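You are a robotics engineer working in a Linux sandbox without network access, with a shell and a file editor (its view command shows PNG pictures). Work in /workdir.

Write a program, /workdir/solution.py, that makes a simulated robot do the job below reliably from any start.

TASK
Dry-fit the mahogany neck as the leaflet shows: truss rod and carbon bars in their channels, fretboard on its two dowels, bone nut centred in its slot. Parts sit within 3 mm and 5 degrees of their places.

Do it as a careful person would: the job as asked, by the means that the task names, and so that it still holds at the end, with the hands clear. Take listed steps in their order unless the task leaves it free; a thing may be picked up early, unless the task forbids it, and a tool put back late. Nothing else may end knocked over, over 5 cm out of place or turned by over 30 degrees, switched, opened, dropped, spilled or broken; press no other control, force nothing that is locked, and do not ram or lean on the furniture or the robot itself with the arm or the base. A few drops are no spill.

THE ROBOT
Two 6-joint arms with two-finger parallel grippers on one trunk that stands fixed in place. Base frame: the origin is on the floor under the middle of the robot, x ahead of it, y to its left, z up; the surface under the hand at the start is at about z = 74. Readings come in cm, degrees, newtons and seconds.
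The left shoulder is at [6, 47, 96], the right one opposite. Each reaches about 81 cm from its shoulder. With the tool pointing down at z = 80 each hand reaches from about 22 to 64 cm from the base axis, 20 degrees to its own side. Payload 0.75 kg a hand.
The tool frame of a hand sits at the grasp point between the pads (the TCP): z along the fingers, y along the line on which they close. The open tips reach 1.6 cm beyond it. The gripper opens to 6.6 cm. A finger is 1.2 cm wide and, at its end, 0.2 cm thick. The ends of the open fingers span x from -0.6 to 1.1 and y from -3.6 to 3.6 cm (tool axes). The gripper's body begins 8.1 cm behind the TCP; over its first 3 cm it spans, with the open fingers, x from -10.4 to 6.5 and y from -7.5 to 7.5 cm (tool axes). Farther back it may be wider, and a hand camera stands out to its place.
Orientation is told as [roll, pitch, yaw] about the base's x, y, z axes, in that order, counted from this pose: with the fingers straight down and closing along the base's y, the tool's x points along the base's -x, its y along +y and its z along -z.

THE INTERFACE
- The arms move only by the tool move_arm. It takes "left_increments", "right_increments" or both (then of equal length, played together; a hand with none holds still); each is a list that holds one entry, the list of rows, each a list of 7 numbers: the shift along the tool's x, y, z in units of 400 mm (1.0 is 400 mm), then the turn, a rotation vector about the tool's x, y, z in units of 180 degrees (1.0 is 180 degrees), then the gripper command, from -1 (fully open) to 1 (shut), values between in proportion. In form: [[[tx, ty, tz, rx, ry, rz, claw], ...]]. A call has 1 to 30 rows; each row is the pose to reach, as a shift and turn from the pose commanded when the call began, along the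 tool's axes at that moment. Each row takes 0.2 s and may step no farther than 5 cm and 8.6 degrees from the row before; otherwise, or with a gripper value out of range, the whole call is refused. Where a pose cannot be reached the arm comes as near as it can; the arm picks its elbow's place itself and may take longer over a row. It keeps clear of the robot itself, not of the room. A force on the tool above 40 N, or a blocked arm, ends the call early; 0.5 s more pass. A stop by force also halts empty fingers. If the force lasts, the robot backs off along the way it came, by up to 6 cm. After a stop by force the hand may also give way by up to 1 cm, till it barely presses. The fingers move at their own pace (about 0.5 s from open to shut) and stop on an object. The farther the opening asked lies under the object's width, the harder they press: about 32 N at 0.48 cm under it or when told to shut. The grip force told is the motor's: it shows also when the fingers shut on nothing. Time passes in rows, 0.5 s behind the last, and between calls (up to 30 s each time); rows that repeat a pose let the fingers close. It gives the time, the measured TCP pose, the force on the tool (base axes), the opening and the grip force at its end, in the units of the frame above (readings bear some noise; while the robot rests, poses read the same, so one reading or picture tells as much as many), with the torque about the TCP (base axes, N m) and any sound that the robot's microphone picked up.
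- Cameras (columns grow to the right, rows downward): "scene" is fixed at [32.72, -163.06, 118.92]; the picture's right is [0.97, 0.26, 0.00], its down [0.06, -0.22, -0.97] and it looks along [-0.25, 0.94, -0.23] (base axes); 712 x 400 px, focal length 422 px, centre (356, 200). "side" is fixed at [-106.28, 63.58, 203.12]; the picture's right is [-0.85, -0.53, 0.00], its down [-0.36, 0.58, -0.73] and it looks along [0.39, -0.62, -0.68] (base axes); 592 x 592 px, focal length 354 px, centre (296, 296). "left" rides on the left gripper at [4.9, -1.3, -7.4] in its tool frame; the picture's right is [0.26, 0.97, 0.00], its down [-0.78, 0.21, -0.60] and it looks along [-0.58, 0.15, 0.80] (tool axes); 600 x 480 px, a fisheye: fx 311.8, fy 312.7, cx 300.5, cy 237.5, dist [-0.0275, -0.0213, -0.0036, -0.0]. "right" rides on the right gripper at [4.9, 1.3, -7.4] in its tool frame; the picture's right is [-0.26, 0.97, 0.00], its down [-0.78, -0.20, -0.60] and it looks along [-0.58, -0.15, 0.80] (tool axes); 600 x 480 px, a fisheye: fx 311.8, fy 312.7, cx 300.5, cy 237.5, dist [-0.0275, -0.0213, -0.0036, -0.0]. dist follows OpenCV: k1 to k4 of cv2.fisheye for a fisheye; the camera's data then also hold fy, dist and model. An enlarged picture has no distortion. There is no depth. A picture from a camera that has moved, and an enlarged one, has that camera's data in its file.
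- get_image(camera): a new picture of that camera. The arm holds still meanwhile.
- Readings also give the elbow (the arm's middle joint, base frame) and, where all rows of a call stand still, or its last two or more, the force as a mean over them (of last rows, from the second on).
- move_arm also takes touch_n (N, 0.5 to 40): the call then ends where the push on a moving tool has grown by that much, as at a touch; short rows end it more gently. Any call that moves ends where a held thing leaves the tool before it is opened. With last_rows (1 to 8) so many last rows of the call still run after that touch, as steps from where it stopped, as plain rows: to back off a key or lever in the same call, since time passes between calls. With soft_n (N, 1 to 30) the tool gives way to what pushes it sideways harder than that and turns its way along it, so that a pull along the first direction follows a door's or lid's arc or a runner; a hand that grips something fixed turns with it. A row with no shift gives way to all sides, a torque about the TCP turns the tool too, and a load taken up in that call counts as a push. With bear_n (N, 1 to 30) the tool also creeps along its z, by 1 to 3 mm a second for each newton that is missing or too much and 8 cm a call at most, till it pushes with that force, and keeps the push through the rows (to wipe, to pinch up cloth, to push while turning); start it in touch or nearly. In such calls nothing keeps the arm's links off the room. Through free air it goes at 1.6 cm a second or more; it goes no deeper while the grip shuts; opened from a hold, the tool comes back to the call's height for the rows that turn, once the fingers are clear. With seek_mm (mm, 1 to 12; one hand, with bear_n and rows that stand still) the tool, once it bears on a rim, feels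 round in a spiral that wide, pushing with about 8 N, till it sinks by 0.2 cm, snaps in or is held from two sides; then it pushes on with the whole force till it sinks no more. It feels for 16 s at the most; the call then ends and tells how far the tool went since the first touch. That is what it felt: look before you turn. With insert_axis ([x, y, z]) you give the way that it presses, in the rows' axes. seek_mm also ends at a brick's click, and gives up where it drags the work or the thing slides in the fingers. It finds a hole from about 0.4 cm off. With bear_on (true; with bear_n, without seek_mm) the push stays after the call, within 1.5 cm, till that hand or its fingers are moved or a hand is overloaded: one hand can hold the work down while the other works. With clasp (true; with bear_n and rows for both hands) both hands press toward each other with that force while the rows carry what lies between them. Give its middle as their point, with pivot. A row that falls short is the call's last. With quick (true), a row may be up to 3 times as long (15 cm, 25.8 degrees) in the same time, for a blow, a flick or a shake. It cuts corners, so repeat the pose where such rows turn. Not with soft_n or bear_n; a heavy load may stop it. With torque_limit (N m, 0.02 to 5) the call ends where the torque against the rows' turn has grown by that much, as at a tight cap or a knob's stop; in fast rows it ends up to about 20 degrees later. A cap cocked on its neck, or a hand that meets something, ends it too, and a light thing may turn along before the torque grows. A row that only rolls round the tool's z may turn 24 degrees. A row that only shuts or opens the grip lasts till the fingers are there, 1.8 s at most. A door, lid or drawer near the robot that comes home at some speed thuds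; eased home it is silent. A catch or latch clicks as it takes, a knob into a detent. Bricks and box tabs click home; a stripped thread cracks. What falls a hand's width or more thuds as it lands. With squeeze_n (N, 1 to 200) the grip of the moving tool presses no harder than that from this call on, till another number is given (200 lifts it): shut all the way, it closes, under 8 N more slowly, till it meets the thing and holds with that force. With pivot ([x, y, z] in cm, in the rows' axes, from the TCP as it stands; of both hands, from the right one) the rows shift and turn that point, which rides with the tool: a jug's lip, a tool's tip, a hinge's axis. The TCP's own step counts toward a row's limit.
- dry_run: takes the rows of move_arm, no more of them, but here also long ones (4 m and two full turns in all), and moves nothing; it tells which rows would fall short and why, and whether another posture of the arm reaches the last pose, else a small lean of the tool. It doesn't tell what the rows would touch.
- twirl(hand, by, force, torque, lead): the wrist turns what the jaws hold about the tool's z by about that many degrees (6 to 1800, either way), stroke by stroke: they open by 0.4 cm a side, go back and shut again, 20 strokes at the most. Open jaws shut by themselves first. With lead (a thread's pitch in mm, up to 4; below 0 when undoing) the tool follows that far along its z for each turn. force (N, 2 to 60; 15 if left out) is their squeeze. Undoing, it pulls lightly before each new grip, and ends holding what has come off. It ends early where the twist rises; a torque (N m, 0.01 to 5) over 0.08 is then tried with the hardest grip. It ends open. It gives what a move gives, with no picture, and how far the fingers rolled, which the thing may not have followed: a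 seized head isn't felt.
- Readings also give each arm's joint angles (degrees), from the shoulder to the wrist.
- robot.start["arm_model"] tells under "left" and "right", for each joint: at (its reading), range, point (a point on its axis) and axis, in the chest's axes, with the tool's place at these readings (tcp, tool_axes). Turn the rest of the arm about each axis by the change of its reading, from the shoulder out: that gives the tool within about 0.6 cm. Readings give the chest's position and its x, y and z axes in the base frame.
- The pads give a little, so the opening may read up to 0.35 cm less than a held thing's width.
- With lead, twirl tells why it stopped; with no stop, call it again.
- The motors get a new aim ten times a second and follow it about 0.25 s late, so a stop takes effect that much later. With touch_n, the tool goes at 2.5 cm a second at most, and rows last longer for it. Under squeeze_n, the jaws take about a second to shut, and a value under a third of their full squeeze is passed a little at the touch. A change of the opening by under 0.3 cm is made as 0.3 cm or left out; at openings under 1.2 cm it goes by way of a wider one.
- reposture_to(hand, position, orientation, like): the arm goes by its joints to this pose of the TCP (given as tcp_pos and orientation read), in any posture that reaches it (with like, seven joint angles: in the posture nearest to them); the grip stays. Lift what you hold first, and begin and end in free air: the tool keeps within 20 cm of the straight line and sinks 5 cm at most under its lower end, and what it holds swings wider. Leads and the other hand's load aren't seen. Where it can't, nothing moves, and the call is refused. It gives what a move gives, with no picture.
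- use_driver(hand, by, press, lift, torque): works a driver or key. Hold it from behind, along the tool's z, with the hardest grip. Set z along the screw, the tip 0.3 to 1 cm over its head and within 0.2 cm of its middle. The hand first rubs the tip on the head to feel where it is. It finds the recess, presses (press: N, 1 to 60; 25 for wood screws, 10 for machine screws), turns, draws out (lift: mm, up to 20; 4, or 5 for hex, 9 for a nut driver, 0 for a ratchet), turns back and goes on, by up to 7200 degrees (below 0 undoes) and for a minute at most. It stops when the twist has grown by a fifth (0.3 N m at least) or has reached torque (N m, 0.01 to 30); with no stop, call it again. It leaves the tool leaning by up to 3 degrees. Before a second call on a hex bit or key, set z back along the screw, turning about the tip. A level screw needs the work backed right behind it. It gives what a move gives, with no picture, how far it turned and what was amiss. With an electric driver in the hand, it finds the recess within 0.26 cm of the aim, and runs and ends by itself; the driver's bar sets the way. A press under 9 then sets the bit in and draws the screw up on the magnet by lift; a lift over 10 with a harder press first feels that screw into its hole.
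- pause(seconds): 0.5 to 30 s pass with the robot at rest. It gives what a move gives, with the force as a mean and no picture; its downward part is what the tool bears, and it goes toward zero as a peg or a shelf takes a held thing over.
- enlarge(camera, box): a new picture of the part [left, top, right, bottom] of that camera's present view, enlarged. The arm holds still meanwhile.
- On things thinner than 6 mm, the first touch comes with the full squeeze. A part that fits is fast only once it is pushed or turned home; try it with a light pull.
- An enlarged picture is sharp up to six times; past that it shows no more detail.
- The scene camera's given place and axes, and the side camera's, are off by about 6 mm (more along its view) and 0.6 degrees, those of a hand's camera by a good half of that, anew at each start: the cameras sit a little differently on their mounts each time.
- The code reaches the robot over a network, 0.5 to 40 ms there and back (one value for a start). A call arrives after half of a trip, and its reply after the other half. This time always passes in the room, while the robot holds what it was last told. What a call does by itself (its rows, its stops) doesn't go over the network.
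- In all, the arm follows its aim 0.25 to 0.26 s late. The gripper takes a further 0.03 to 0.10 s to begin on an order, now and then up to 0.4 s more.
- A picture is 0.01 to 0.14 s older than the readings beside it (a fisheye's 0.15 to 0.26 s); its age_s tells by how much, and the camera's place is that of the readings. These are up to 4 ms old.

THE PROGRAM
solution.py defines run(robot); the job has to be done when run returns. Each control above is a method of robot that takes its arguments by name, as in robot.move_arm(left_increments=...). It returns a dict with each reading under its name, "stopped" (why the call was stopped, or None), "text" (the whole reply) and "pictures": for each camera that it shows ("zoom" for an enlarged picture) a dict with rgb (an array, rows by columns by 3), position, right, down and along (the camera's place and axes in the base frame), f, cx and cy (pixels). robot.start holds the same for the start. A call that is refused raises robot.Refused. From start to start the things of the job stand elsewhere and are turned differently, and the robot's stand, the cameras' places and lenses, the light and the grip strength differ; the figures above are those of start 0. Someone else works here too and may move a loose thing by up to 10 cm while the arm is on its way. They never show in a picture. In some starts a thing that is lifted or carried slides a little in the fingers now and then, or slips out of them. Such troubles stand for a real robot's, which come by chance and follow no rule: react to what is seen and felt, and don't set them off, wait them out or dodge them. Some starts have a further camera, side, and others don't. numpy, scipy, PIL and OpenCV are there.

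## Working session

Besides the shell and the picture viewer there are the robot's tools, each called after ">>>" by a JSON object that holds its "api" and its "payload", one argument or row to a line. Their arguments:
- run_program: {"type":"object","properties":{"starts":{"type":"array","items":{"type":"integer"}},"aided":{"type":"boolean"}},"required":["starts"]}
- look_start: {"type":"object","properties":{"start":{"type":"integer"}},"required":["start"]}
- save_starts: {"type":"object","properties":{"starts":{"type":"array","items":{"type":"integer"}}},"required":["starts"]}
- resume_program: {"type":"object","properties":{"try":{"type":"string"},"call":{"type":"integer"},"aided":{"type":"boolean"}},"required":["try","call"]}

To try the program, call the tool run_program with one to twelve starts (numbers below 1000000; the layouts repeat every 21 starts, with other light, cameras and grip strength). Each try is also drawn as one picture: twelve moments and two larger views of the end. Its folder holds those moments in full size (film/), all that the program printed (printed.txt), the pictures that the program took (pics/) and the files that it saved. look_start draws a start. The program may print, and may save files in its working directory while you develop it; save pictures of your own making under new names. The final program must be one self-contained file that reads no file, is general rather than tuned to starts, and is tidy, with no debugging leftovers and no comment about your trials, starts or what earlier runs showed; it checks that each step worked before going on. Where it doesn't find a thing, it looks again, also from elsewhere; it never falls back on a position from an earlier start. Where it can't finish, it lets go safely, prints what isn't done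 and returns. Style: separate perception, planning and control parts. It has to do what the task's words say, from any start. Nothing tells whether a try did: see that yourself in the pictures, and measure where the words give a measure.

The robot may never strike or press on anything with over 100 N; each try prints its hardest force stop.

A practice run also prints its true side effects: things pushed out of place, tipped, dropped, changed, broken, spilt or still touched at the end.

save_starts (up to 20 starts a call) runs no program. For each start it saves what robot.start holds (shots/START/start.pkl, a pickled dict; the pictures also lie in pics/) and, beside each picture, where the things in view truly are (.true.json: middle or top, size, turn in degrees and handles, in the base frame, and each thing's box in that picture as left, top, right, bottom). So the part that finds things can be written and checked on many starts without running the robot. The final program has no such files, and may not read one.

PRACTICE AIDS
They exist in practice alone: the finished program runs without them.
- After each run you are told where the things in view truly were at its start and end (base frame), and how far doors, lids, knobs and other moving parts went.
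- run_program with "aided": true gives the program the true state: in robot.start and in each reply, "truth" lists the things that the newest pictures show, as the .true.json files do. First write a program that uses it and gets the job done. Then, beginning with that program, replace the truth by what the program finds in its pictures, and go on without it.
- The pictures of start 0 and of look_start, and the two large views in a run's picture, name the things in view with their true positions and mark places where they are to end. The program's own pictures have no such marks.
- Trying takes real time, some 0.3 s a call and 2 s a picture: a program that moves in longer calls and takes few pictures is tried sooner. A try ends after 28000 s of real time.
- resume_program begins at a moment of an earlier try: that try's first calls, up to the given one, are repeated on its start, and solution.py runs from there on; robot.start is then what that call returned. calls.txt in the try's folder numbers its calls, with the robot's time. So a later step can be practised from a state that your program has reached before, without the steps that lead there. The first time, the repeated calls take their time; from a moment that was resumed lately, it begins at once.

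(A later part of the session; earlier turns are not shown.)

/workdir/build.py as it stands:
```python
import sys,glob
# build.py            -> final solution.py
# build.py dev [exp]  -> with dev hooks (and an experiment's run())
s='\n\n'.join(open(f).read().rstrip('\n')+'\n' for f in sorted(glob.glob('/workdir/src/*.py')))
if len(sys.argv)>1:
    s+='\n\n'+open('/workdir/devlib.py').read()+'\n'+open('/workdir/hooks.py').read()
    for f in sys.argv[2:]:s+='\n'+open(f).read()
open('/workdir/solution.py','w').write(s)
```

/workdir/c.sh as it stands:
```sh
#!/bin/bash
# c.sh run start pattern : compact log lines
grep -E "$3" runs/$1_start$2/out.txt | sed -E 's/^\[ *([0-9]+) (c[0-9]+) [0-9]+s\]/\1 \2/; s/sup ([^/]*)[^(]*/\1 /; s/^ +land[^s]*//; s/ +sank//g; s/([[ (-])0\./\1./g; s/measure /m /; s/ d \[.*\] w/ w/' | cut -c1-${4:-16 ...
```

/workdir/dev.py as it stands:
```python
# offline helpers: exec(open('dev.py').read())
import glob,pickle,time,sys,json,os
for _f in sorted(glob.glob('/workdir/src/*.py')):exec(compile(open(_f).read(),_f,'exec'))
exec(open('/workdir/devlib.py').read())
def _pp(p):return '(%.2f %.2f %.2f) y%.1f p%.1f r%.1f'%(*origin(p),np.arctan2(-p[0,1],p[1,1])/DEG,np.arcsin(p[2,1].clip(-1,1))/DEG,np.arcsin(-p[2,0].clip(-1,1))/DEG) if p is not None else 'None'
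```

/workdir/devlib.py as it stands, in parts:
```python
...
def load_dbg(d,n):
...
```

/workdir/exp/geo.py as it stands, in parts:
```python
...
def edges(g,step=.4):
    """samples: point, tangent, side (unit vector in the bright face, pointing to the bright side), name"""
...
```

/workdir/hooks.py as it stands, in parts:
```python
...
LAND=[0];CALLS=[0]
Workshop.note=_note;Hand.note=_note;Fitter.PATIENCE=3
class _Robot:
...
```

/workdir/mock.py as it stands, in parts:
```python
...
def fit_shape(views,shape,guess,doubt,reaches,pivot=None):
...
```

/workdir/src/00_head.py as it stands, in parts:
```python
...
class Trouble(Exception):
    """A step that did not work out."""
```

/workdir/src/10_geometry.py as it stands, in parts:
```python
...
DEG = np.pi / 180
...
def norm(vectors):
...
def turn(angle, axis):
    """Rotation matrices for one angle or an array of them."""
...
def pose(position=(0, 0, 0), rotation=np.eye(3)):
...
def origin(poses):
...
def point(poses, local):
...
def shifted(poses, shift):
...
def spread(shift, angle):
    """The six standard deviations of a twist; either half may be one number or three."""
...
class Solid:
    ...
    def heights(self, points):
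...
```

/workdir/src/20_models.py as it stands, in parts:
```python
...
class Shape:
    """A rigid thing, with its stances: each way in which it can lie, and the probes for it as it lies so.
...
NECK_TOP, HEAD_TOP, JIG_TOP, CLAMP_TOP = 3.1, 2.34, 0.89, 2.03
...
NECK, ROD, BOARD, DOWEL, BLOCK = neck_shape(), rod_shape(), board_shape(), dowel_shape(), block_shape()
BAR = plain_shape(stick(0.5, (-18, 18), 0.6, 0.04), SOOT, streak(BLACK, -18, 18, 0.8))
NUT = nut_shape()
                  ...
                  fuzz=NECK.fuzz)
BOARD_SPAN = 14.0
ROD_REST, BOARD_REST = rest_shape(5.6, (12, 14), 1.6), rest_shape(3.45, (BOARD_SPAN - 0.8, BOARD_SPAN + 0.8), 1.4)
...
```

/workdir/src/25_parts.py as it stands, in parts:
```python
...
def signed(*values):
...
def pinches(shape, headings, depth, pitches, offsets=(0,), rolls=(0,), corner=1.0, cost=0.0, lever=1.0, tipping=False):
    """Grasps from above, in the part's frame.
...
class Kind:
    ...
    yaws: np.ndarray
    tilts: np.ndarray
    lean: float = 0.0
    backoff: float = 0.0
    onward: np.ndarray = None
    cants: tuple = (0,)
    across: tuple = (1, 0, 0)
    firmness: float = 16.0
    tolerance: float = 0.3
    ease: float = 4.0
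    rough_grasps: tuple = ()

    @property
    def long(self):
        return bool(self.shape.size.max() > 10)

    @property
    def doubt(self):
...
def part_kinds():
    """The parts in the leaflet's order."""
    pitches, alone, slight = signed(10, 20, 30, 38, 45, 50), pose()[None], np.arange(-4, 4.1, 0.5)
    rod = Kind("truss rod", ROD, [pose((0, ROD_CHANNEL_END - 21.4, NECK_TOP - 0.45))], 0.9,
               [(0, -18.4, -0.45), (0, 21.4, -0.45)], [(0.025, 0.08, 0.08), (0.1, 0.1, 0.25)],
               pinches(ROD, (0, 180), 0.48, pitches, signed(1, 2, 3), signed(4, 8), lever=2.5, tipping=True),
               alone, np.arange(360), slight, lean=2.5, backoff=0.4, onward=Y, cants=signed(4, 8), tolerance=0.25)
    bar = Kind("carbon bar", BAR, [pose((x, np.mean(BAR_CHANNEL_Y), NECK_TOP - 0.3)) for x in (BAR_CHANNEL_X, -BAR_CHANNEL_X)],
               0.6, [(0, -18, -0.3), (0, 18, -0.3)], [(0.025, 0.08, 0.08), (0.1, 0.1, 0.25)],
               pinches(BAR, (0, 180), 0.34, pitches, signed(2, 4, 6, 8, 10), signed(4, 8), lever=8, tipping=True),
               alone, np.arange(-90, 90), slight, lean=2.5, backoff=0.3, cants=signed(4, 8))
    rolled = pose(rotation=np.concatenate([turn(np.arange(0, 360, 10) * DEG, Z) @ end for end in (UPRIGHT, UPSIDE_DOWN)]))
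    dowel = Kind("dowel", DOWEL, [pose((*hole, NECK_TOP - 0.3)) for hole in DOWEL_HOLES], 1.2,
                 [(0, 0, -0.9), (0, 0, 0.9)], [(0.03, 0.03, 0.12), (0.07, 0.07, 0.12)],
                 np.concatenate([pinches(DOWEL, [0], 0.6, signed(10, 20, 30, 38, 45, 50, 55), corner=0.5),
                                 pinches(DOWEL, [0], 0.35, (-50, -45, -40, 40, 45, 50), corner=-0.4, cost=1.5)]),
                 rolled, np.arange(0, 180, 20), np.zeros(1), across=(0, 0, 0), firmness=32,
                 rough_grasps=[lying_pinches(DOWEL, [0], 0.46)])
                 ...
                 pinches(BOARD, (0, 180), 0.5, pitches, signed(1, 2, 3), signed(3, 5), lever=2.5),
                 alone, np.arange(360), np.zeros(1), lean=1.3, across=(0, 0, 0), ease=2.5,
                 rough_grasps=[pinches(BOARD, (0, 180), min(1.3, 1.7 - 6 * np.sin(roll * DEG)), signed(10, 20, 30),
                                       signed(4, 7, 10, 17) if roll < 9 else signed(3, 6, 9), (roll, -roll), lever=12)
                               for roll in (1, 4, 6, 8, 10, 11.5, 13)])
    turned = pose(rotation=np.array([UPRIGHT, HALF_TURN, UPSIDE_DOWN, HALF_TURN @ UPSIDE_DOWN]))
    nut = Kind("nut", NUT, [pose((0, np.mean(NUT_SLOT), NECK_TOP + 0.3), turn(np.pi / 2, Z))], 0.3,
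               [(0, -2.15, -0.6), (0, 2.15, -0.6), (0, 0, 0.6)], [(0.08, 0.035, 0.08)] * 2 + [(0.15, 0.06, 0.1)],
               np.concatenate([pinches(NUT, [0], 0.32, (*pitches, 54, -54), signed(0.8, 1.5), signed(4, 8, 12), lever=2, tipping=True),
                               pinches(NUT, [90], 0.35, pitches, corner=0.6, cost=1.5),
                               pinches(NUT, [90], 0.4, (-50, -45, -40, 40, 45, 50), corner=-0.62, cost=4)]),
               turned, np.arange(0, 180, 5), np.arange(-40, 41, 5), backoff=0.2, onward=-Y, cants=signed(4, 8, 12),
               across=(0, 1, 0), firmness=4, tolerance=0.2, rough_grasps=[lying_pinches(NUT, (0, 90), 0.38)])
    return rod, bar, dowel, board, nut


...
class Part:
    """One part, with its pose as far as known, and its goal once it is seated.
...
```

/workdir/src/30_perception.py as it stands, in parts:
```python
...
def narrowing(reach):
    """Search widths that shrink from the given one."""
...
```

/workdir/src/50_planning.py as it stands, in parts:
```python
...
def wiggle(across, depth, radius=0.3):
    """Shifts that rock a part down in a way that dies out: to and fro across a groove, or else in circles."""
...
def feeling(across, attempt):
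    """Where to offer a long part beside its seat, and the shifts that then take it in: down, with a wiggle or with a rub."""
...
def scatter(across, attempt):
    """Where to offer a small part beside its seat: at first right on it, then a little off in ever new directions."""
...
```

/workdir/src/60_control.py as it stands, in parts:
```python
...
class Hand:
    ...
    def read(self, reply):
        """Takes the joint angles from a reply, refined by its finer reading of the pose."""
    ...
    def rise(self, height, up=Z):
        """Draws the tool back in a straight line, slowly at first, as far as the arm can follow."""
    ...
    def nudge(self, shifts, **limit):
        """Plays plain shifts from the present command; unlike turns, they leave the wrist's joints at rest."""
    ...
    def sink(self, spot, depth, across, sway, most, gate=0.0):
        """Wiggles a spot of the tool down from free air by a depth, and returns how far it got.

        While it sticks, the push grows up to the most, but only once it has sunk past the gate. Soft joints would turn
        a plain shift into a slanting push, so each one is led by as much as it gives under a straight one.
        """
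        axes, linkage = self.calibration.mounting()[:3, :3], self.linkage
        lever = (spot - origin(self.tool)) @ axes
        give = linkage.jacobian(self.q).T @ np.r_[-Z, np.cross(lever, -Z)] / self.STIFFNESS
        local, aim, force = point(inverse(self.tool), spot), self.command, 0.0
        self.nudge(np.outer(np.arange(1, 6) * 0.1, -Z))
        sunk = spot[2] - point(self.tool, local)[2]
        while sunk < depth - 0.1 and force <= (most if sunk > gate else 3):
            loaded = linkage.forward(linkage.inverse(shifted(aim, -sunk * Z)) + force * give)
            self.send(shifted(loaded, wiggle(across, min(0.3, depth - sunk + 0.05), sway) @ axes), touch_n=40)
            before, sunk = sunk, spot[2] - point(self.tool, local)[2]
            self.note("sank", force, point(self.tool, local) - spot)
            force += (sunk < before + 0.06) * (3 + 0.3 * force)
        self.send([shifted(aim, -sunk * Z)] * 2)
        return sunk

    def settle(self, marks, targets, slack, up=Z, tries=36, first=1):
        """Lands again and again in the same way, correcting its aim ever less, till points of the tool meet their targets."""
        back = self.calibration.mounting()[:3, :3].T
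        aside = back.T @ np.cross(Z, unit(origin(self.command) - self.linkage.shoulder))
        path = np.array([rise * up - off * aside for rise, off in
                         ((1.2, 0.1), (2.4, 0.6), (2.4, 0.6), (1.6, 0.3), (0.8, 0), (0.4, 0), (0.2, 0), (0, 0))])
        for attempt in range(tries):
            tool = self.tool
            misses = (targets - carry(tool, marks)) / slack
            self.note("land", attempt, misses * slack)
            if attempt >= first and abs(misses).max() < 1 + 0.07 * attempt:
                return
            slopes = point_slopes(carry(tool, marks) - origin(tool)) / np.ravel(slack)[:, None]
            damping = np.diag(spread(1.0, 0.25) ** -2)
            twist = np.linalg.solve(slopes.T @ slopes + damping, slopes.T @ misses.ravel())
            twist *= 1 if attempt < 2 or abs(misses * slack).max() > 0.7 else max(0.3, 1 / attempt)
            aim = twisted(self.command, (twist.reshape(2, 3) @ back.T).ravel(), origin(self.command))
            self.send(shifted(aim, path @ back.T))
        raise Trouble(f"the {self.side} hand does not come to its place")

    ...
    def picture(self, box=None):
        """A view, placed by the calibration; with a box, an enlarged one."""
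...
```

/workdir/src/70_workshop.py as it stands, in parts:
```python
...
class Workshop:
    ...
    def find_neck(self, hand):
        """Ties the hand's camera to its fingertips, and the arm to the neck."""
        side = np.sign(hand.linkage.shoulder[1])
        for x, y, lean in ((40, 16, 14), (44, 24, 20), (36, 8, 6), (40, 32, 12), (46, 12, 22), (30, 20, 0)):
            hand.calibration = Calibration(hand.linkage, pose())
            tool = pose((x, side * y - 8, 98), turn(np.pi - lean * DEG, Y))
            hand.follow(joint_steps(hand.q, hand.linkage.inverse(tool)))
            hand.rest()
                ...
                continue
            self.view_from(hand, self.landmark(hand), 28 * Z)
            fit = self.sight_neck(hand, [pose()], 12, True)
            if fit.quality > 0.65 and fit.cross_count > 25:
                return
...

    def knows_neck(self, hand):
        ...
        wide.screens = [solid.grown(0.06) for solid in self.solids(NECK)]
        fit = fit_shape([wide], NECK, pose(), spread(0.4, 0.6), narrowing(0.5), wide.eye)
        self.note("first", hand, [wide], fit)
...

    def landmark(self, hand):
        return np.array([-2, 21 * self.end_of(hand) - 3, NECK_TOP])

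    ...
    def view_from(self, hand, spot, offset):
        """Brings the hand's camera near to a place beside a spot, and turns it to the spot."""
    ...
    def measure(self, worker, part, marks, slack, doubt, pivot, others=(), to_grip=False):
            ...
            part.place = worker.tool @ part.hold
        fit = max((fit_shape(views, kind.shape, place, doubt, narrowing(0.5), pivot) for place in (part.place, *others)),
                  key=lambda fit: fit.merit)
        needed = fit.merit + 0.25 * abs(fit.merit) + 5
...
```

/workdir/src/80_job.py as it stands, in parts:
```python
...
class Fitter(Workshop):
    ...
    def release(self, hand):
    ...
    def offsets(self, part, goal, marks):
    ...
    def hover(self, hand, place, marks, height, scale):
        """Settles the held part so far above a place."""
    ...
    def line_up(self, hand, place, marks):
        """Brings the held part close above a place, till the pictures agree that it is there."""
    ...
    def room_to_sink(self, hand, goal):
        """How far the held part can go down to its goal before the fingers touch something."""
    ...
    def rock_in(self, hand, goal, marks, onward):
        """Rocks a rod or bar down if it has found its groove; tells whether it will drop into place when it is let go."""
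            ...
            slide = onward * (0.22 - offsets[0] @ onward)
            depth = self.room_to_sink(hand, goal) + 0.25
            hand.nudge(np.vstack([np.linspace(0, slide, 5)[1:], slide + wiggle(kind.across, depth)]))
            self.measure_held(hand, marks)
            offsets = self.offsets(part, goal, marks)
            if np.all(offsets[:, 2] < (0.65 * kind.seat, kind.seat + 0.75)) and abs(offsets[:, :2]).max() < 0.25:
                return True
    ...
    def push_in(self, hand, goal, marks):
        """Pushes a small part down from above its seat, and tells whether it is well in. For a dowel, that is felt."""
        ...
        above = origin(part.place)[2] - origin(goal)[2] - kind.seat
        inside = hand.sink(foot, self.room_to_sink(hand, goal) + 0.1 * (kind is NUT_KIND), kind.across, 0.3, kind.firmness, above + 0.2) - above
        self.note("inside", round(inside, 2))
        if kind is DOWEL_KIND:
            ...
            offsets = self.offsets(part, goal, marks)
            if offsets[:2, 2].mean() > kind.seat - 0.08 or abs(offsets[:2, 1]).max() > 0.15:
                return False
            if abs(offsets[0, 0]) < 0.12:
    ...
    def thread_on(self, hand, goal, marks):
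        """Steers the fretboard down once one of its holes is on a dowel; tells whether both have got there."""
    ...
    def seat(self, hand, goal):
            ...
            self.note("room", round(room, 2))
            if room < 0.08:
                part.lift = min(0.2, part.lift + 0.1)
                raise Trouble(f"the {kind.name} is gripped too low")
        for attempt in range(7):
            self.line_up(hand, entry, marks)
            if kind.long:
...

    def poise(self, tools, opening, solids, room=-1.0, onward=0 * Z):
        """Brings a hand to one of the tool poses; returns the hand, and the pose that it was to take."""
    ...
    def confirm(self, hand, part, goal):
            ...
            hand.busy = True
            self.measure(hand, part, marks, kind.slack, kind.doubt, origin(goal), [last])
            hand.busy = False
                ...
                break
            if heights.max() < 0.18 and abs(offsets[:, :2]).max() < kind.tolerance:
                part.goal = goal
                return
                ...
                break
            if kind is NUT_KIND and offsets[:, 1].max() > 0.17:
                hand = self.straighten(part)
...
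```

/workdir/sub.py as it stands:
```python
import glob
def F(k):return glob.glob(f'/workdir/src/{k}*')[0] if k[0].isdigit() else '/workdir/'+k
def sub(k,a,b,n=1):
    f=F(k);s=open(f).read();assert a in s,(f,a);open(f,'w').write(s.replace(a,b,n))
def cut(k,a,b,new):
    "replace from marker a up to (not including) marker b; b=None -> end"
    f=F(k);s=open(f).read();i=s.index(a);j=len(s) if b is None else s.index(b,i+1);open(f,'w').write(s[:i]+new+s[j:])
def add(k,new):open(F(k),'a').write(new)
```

```bash
cd /workdir; cat devlib.py | head -40; for s in 95 101 85 86; do ./c.sh 038 $s 'measure dowel|inside' 120 | awk '/inside/{p=$0;f=1;next} f{print p " || " $0; f=0}' | cut -c1-170; done; grep -n "class Fit" -A28 src/30_perception.py
```

```text
np.set_printoptions(precision=3,suppress=True,linewidth=190)
def dot_at(im,u,col,r=1.2):
    if np.all(abs(u)<5000):cv2.circle(im,tuple(int(v) for v in np.round(u*16)),int(r*16),col,-1,cv2.LINE_AA,4)
def canvas(view):return np.ascontiguousarray(view.picture['rgb'][...,::-1]).copy()
def draw(view,shape,place,im=None,reach=.06):
    im=canvas(view) if im is None else im
    m=match_edges(view,shape,place,reach)
    if not len(m.points):return im
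    ok=m.found&(abs(m.misses(place))<3*np.hypot(.4*m.pixel,.012))
    for u,k in zip(view.pixels(carry(place,m.points)),ok):dot_at(im,u,(0,255,0) if k else(255,0,255),1.3)
    return im
def wire(view,solids,im=None,col=(0,255,255)):
    im=canvas(view) if im is None else im
    for s in solids:
        for u in view.pixels(s.wires(.15)):dot_at(im,u,col,.7)
    return im
def sheet(ims,cols=4,size=400,out='/workdir/v/a.png'):
    o=[]
    for i in ims:
        s=size/max(i.shape[:2]);i=cv2.resize(i,None,fx=s,fy=s,interpolation=cv2.INTER_AREA if s<1 else cv2.INTER_CUBIC);o.append(i)
    h=max(i.shape[0] for i in o);w=max(i.shape[1] for i in o)
    o=[cv2.copyMakeBorder(i,0,h-i.shape[0],0,w-i.shape[1],0) for i in o]
    while len(o)%cols:o.append(o[0]*0)
    cv2.imwrite(out,np.vstack([np.hstack(o[k:k+cols]) for k in range(0,len(o),cols)]))
def label(im,t):
    cv2.putText(im,t,(4,22),0,.7,(0,0,0),4);cv2.putText(im,t,(4,22),0,.7,(0,255,255),1);return im
def tw(t):return np.r_[t[:3],t[3:]/DEG]
def load_survey(d):
    S=pickle.load(open(glob.glob(f'/workdir/runs/{d}*/survey.pkl')[0],'rb'));V=[]
    for e in S['views']:
        v=View(e['picture']);vars(v).update(e);v.fingers=[Solid(c) for c in e['fingers']];V.append(v)
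    return S,V
def part_ortho(V,place,xs,ys,z,cell,maxres=.06):
    import warnings;warnings.simplefilter('ignore')
    G0=plane_grid(xs,ys,z,cell);GG=carry(place,G0.reshape(-1,3)).reshape(G0.shape);out=[];FF=[finger_free(v) for v in V]
    for k in range(0,GG.shape[1],200):
        G=GG[:,k:k+200];st=[np.full(G.shape,np.nan,np.float32)]
        C=G[::5,::5]
        for v,ff in zip(V,FF):
            res=norm(C-v.eye)/v.focal/(unit(v.eye-C)@place[:3,2])
341 c1153 inside .9 || 345 c1167 m dowel .69 (1.20 13.17 2.72) y49.4 p-3.6 r-1.6 w 1.57 T[1.6 12.8 3.4] y-42 t90
373 c1269 inside .93 || 377 c1281 m dowel .92 (1.32 -29.21 3.09) y90.0 p0.3 r0.8 w 1.57 T[1.3 -29.2 3.1] y160 t1
196 c640 inside .89 || 200 c652 m dowel .80 (1.30 -29.16 3.18) y130.5 p0.4 r2.0 w 1.57 T[1.3 -29.2 3.2] y207 t1
224 c759 inside .86 || 228 c771 m dowel .62 (1.21 12.97 2.72) y50.3 p-2.8 r1.0 w 1.57 T[1.8 12.9 3.4] y166 t90
148 c503 inside 1.24 || 152 c515 m dowel .94 (1.21 13.16 2.77) y60.2 p-2.4 r2.1 w 1.56 T[1.2 13.2 2.8] y-76 t1
180 c620 inside .75 || 184 c632 m dowel .96 (1.26 -29.17 3.26) y-120.0 p2.6 r1.4 w 1.64 T[1.3 -29.1 3.3] y116 t3
148 c505 inside .87 || 152 c517 m dowel .98 (1.31 13.14 3.14) y-120.0 p-4.4 r-.6 w 1.56 T[1.3 13.1 3.1] y193 t5
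188 c687 inside .97 || 192 c699 m dowel .87 (1.25 -29.16 3.08) y40.1 p-.5 r-2.7 w 1.56 T[1.3 -29.2 3.1] y-3 t3
131:class Fit:
132-    """A pose, what the pictures tell about it (for twists about the pivot), and how well they bear it out."""
133-    place: np.ndarray
134-    information: np.ndarray
135-    support: float = 0.0
136-    count: int = 0
137-    cross_support: float = 0.0
138-    cross_count: int = 0
139-
140-    @property
141-    def quality(self):
142-        """The share of edges that fit, lowered where the few edges across the shape's length do not."""
143-        return min(self.support, (self.cross_support * self.cross_count + 4) / (self.cross_count + 4) + 0.25)
144-
145-    @property
146-    def merit(self):
147-        """Ranks fits to the same pictures: edges that fit count for it, the others against it."""
148-        return (self.support - 0.3) * self.count + 4 * (self.cross_support - 0.15) * self.cross_count
149-
150-
151-def fit_shape(views, shape, guess, doubt, reaches, pivot=None):
152-    """Moves a shape from its guessed pose onto the pictures' edges, searching ever nearer.
153-
154-    The doubt is the guess's six standard deviations or its covariance. Each view may have its own small
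155-    errors: a twist, and an outline too wide or too narrow.
156-    """
157-    if not views:
158-        return Fit(guess, np.zeros((6, 6)))
159-    pivot = origin(guess) if pivot is None else pivot
```

```bash
cd /workdir; export OPENBLAS_NUM_THREADS=1; cat > /tmp/e1.py <<'EOF'
from sub import *
# nut acceptance, tolerances per axis
sub('25','    tolerance: float = 0.3\n','    tolerance: tuple = (0.3, 0.3)\n')
sub('25','cants=signed(4, 8), tolerance=0.25)','cants=signed(4, 8), tolerance=(0.25, 0.25))')
sub('25','tolerance=0.2, rough','tolerance=(0.2, 0.3), rough')
sub('25','pinches(NUT, [0], 0.32,','pinches(NUT, [0], 0.28,')
sub('25','pinches(BAR, (0, 180), 0.34,','pinches(BAR, (0, 180), 0.32,')
sub('80','''        inside = hand.sink(foot, self.room_to_sink(hand, goal) + 0.1 * (kind is NUT_KIND), kind.across, 0.3, kind.firmness, above + 0.2) - above
''','''        depth = self.room_to_sink(hand, goal)
        if kind is NUT_KIND:
            depth = max(depth, above + 0.12) + 0.1
        inside = hand.sink(foot, depth, kind.across, 0.3, kind.firmness, above + 0.2) - above
''')
sub('80','''            if offsets[:2, 2].mean() > kind.seat - 0.08 or abs(offsets[:2, 1]).max() > 0.15:
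''','''            height = offsets[:2, 2].mean()
            if height > kind.seat - 0.08 or abs(offsets[:2, 1]).max() > (0.15 if height > 0.17 else 0.3):
''')
sub('80','if room < 0.08:','if room < 0.02:')
sub('80','''            if heights.max() < 0.18 and abs(offsets[:, :2]).max() < kind.tolerance:
''','''            askew = kind is NUT_KIND and (offsets[2, 1] - offsets[:2, 1].mean() > 0.13 or (heights.max() > 0.18 and slid_off > 0.15))
            if heights.max() < 0.18 and np.all(abs(offsets[:, :2]) < kind.tolerance) and not askew:
''')
sub('80','''            askew = kind is NUT_KIND and (offsets[2, 1] - offsets[:2, 1].mean() > 0.13 or (heights.max() > 0.18 and slid_off > 0.15))
''','''            askew = kind is NUT_KIND and nut_is_askew(offsets)
''')
sub('80',"if kind is NUT_KIND and offsets[:, 1].max() > 0.17:","if askew:")
sub('80',"origin(goal), [last])","origin(goal), [last, *toppled(goal) * (kind is DOWEL_KIND)])")
add('25','''

def toppled(goal):
    """Poses in which a dowel may lie beside its hole."""
    return [pose(origin(goal) + 0.6 * (Z + heading @ X), heading @ turn(np.pi / 2, Y)) for heading in turn(np.arange(0, 360, 30) * DEG, Z)]


def nut_is_askew(offsets):
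    """Tells from its marks' offsets whether the nut leans away from the fretboard, or stands on the far rim of its slot."""
    foot = offsets[:2].mean(axis=0)
    return offsets[2, 1] - foot[1] > 0.13 or offsets[:2, 1].max() > (0.15 if foot[2] > 0.18 else 0.3)
''')
# sink: two rounds only before the gate
sub('60',"force += (sunk < before + 0.06) * (3 + 0.3 * force)","force += (sunk < before + 0.06 or sunk <= gate) * (3 + 0.3 * force)")
# settle
sub('60',"        for attempt in range(tries):\n            tool = self.tool\n","        last = np.zeros(6)\n        for attempt in range(tries):\n            tool = self.tool\n")
sub('60',"""            twist *= 1 if attempt < 2 or abs(misses * slack).max() > 0.7 else max(0.3, 1 / attempt)
""","""            far = abs(misses * slack).max() > 0.7 and (slopes @ twist) @ (slopes @ last) > 0
            twist = last = twist * (1 if attempt < 2 or far else max(0.3, 1 / attempt))
""")
# neck hidden by a part
sub('20','BOARD_SPAN = 14.0','''NECK_SURROUND = Shape(NECK.solids, NECK.edges[(NECK.edges["point"][:, 2] < CLAMP_TOP) | (NECK.edges["point"][:, 1] > 17)],
                      fuzz=NECK.fuzz)
BOARD_SPAN = 14.0''')
cut('70','        fit = fit_shape([wide], NECK, pose(), spread(0.4, 0.6)','    def landmark','''        fits = (fit_shape([wide], shape, pose(), spread(0.4, 0.6), narrowing(0.5), wide.eye) for shape in (NECK, NECK_SURROUND))
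        return any(fit.quality > 0.6 and norm(point(fit.place, spot) - spot) < 0.4 for fit in fits)

''')
sub('70','''        self.view_from(hand, self.landmark(hand), 28 * Z)
        wide = hand.picture()
''','''        spot = self.landmark(hand)
        self.view_from(hand, spot, 28 * Z)
        wide = hand.picture()
''')
# board: aim off by where it came down; dowels are checked anew if it will not go on
cut('80','        for attempt in range(7):\n            self.line_up','    def poise','''        drift = np.zeros(3)
        for attempt in range(7):
            self.line_up(hand, entry, marks)
            if kind.long:
                aside, shifts = feeling(kind.across, attempt)
                self.hover(hand, shifted(entry, aside - drift), marks, 0.15, 1)
                self.offsets(Part(kind, hand.tool @ part.hold), entry, marks)
                hand.nudge(shifts)
                done = self.thread_on(hand, goal, marks) if kind is BOARD_KIND else self.rock_in(hand, goal, marks, onward)
            else:
                self.hover(hand, shifted(entry, scatter(kind.across, attempt)), marks, 0.2, 1)
                self.offsets(Part(kind, hand.tool @ part.hold), entry, marks)
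                done = self.push_in(hand, goal, marks)
            if done:
                return self.release(hand)
            if kind is BOARD_KIND:
                drift = np.clip(drift + 0.5 * self.offsets(part, goal, marks)[0] * (1, 1, 0), -0.25, 0.25)
            hand.nudge(wiggle(kind.across, -1.0, 0.15)[1::2])
            hand.rise(kind.seat)
        for dowel in (other for other in self.parts if kind is BOARD_KIND and other.kind is DOWEL_KIND):
            dowel.goal = None
        raise Trouble(f"the {kind.name} does not go in")

''')
sub('hooks.py','Fitter.PATIENCE=3','Fitter.PATIENCE=6')
EOF
python3 /tmp/e1.py && python3 build.py dev; cat show.py | head -30; grep -n "CLAMP_TOP\b.*=\|JIG_TOP.*=" src/00_head.py src/*.py | head -3
```

```text
# show.py run n [n...] [size=..] [cols=..] [neck]
exec(open('/workdir/dev.py').read())
A=sys.argv[2:];kw=dict(a.split('=') for a in A if '=' in a);ims=[]
for n in [int(a) for a in A if a.isdigit()]:
    V,p,k,S=load_dbg(sys.argv[1],n)
    for i,v in enumerate(V):
        if 'only' in kw and str(i) not in kw['only'].split(','):continue
        if 'zoom' in A and v.picture.get('model')=='fisheye':continue
        ims.append(label(canvas(v) if 'raw' in A else draw(v,NECK,np.eye(4)) if 'neck' in A else draw(v,k.shape,p),f'{n}.{i}'))
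sheet(ims,int(kw.get('cols',4)),int(kw.get('size',400)))
src/20_models.py:106:NECK_TOP, HEAD_TOP, JIG_TOP, CLAMP_TOP = 3.1, 2.34, 0.89, 2.03
```

```bash
cd /workdir; export OPENBLAS_NUM_THREADS=1; cat > /tmp/t1.py <<'EOF'
exec(open('/workdir/dev.py').read())
for run,n in (('038_start95',345),('038_start101',228),('038_start95',377),('038_start101',200),('038_start85',152),('038_start85',184),('038_start86',192)):
    V,p,k,S=load_dbg(run,n)
    goal=min(k.goals,key=lambda g:norm(origin(g)-origin(p)))
    F=[fit_shape(V,k.shape,g,k.doubt,narrowing(.5),origin(goal)) for g in [goal,p]+toppled(goal)]
    b=max(F[2:],key=lambda f:f.merit)
    print(run,n,['%.0f q%.2f'%(f.merit,f.quality) for f in (F[0],F[1],b)],origin(b.place),b.place[:3,2])
EOF
python3 /tmp/t1.py
```

```text
038_start95 345 ['100 q0.63', '109 q0.66', '314 q0.87'] [ 1.639 12.778  3.395] [ 0.726 -0.687  0.036]
038_start101 228 ['86 q0.53', '101 q0.64', '338 q0.96'] [ 1.786 12.858  3.417] [ 0.972 -0.235 -0.011]
038_start95 377 ['177 q0.92', '177 q0.92', '145 q0.43'] [  0.677 -29.173   3.669] [-0.999  0.037 -0.022]
038_start101 200 ['133 q0.78', '137 q0.78', '96 q0.33'] [  0.88  -29.649   3.718] [-0.608 -0.793 -0.039]
038_start85 152 ['160 q0.92', '165 q0.94', '98 q0.34'] [ 0.585 13.194  3.385] [-1.    -0.005 -0.017]
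038_start85 184 ['166 q0.96', '167 q0.96', '154 q0.45'] [  0.636 -29.184   3.481] [-0.997 -0.011 -0.074]
038_start86 192 ['155 q0.88', '150 q0.86', '132 q0.36'] [  0.616 -29.228   3.611] [-0.996  0.07  -0.059]
```

```bash
cd /workdir; export OPENBLAS_NUM_THREADS=1; python3 - <<'EOF'
from sub import *
sub('70','''for place in (part.place, *others)),
                  key=lambda fit: fit.merit)''','''for place in (part.place, *others)),
                  key=lambda fit: fit.merit * fit.quality)''')
EOF
python3 build.py dev; cat mockall.sh; (./mockall.sh 0 5 2>&1 | tail -8)
```

```text
#!/bin/bash
# mockall.sh layouts...
export OPENBLAS_NUM_THREADS=1;mkdir -p /tmp/m
echo $@ | tr ' ' '\n' | xargs -P2 -I{} sh -c 'timeout 250 python3 mock.py {} quiet > /tmp/m/{}.txt 2>&1'
for i in $@; do echo "L$i $(tail -n1 /tmp/m/$i.txt | sed 's/.*seated//; s/, //g' | cut -c1-100) $(grep -E 'room 0.[0-3]|Setb|RAKE|PULL' /tmp/m/$i.txt | sed -E 's/^\[[^]]*\] //' | tr '\n' ';' | cut -c1-90) $(grep -E "plan ${P:-nut}" /tmp/m/$i.txt | sed -E 's/^.*plan [a-z]+ //; s/ tip .* z / /; s/ q .*//; s/([[ (-])0\./\1./g' | tr '\n' ';')"; done | cut -c1-200
L0  [1111111] room 0.3; left cost 1.8 [.06 .5 -.86] y [1 0 .07];
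L5  [1111111] RAKE 2.8 right;room 0.15; right cost 3.6 [-.05 .62 -.79] y [1 0 -.07];
```

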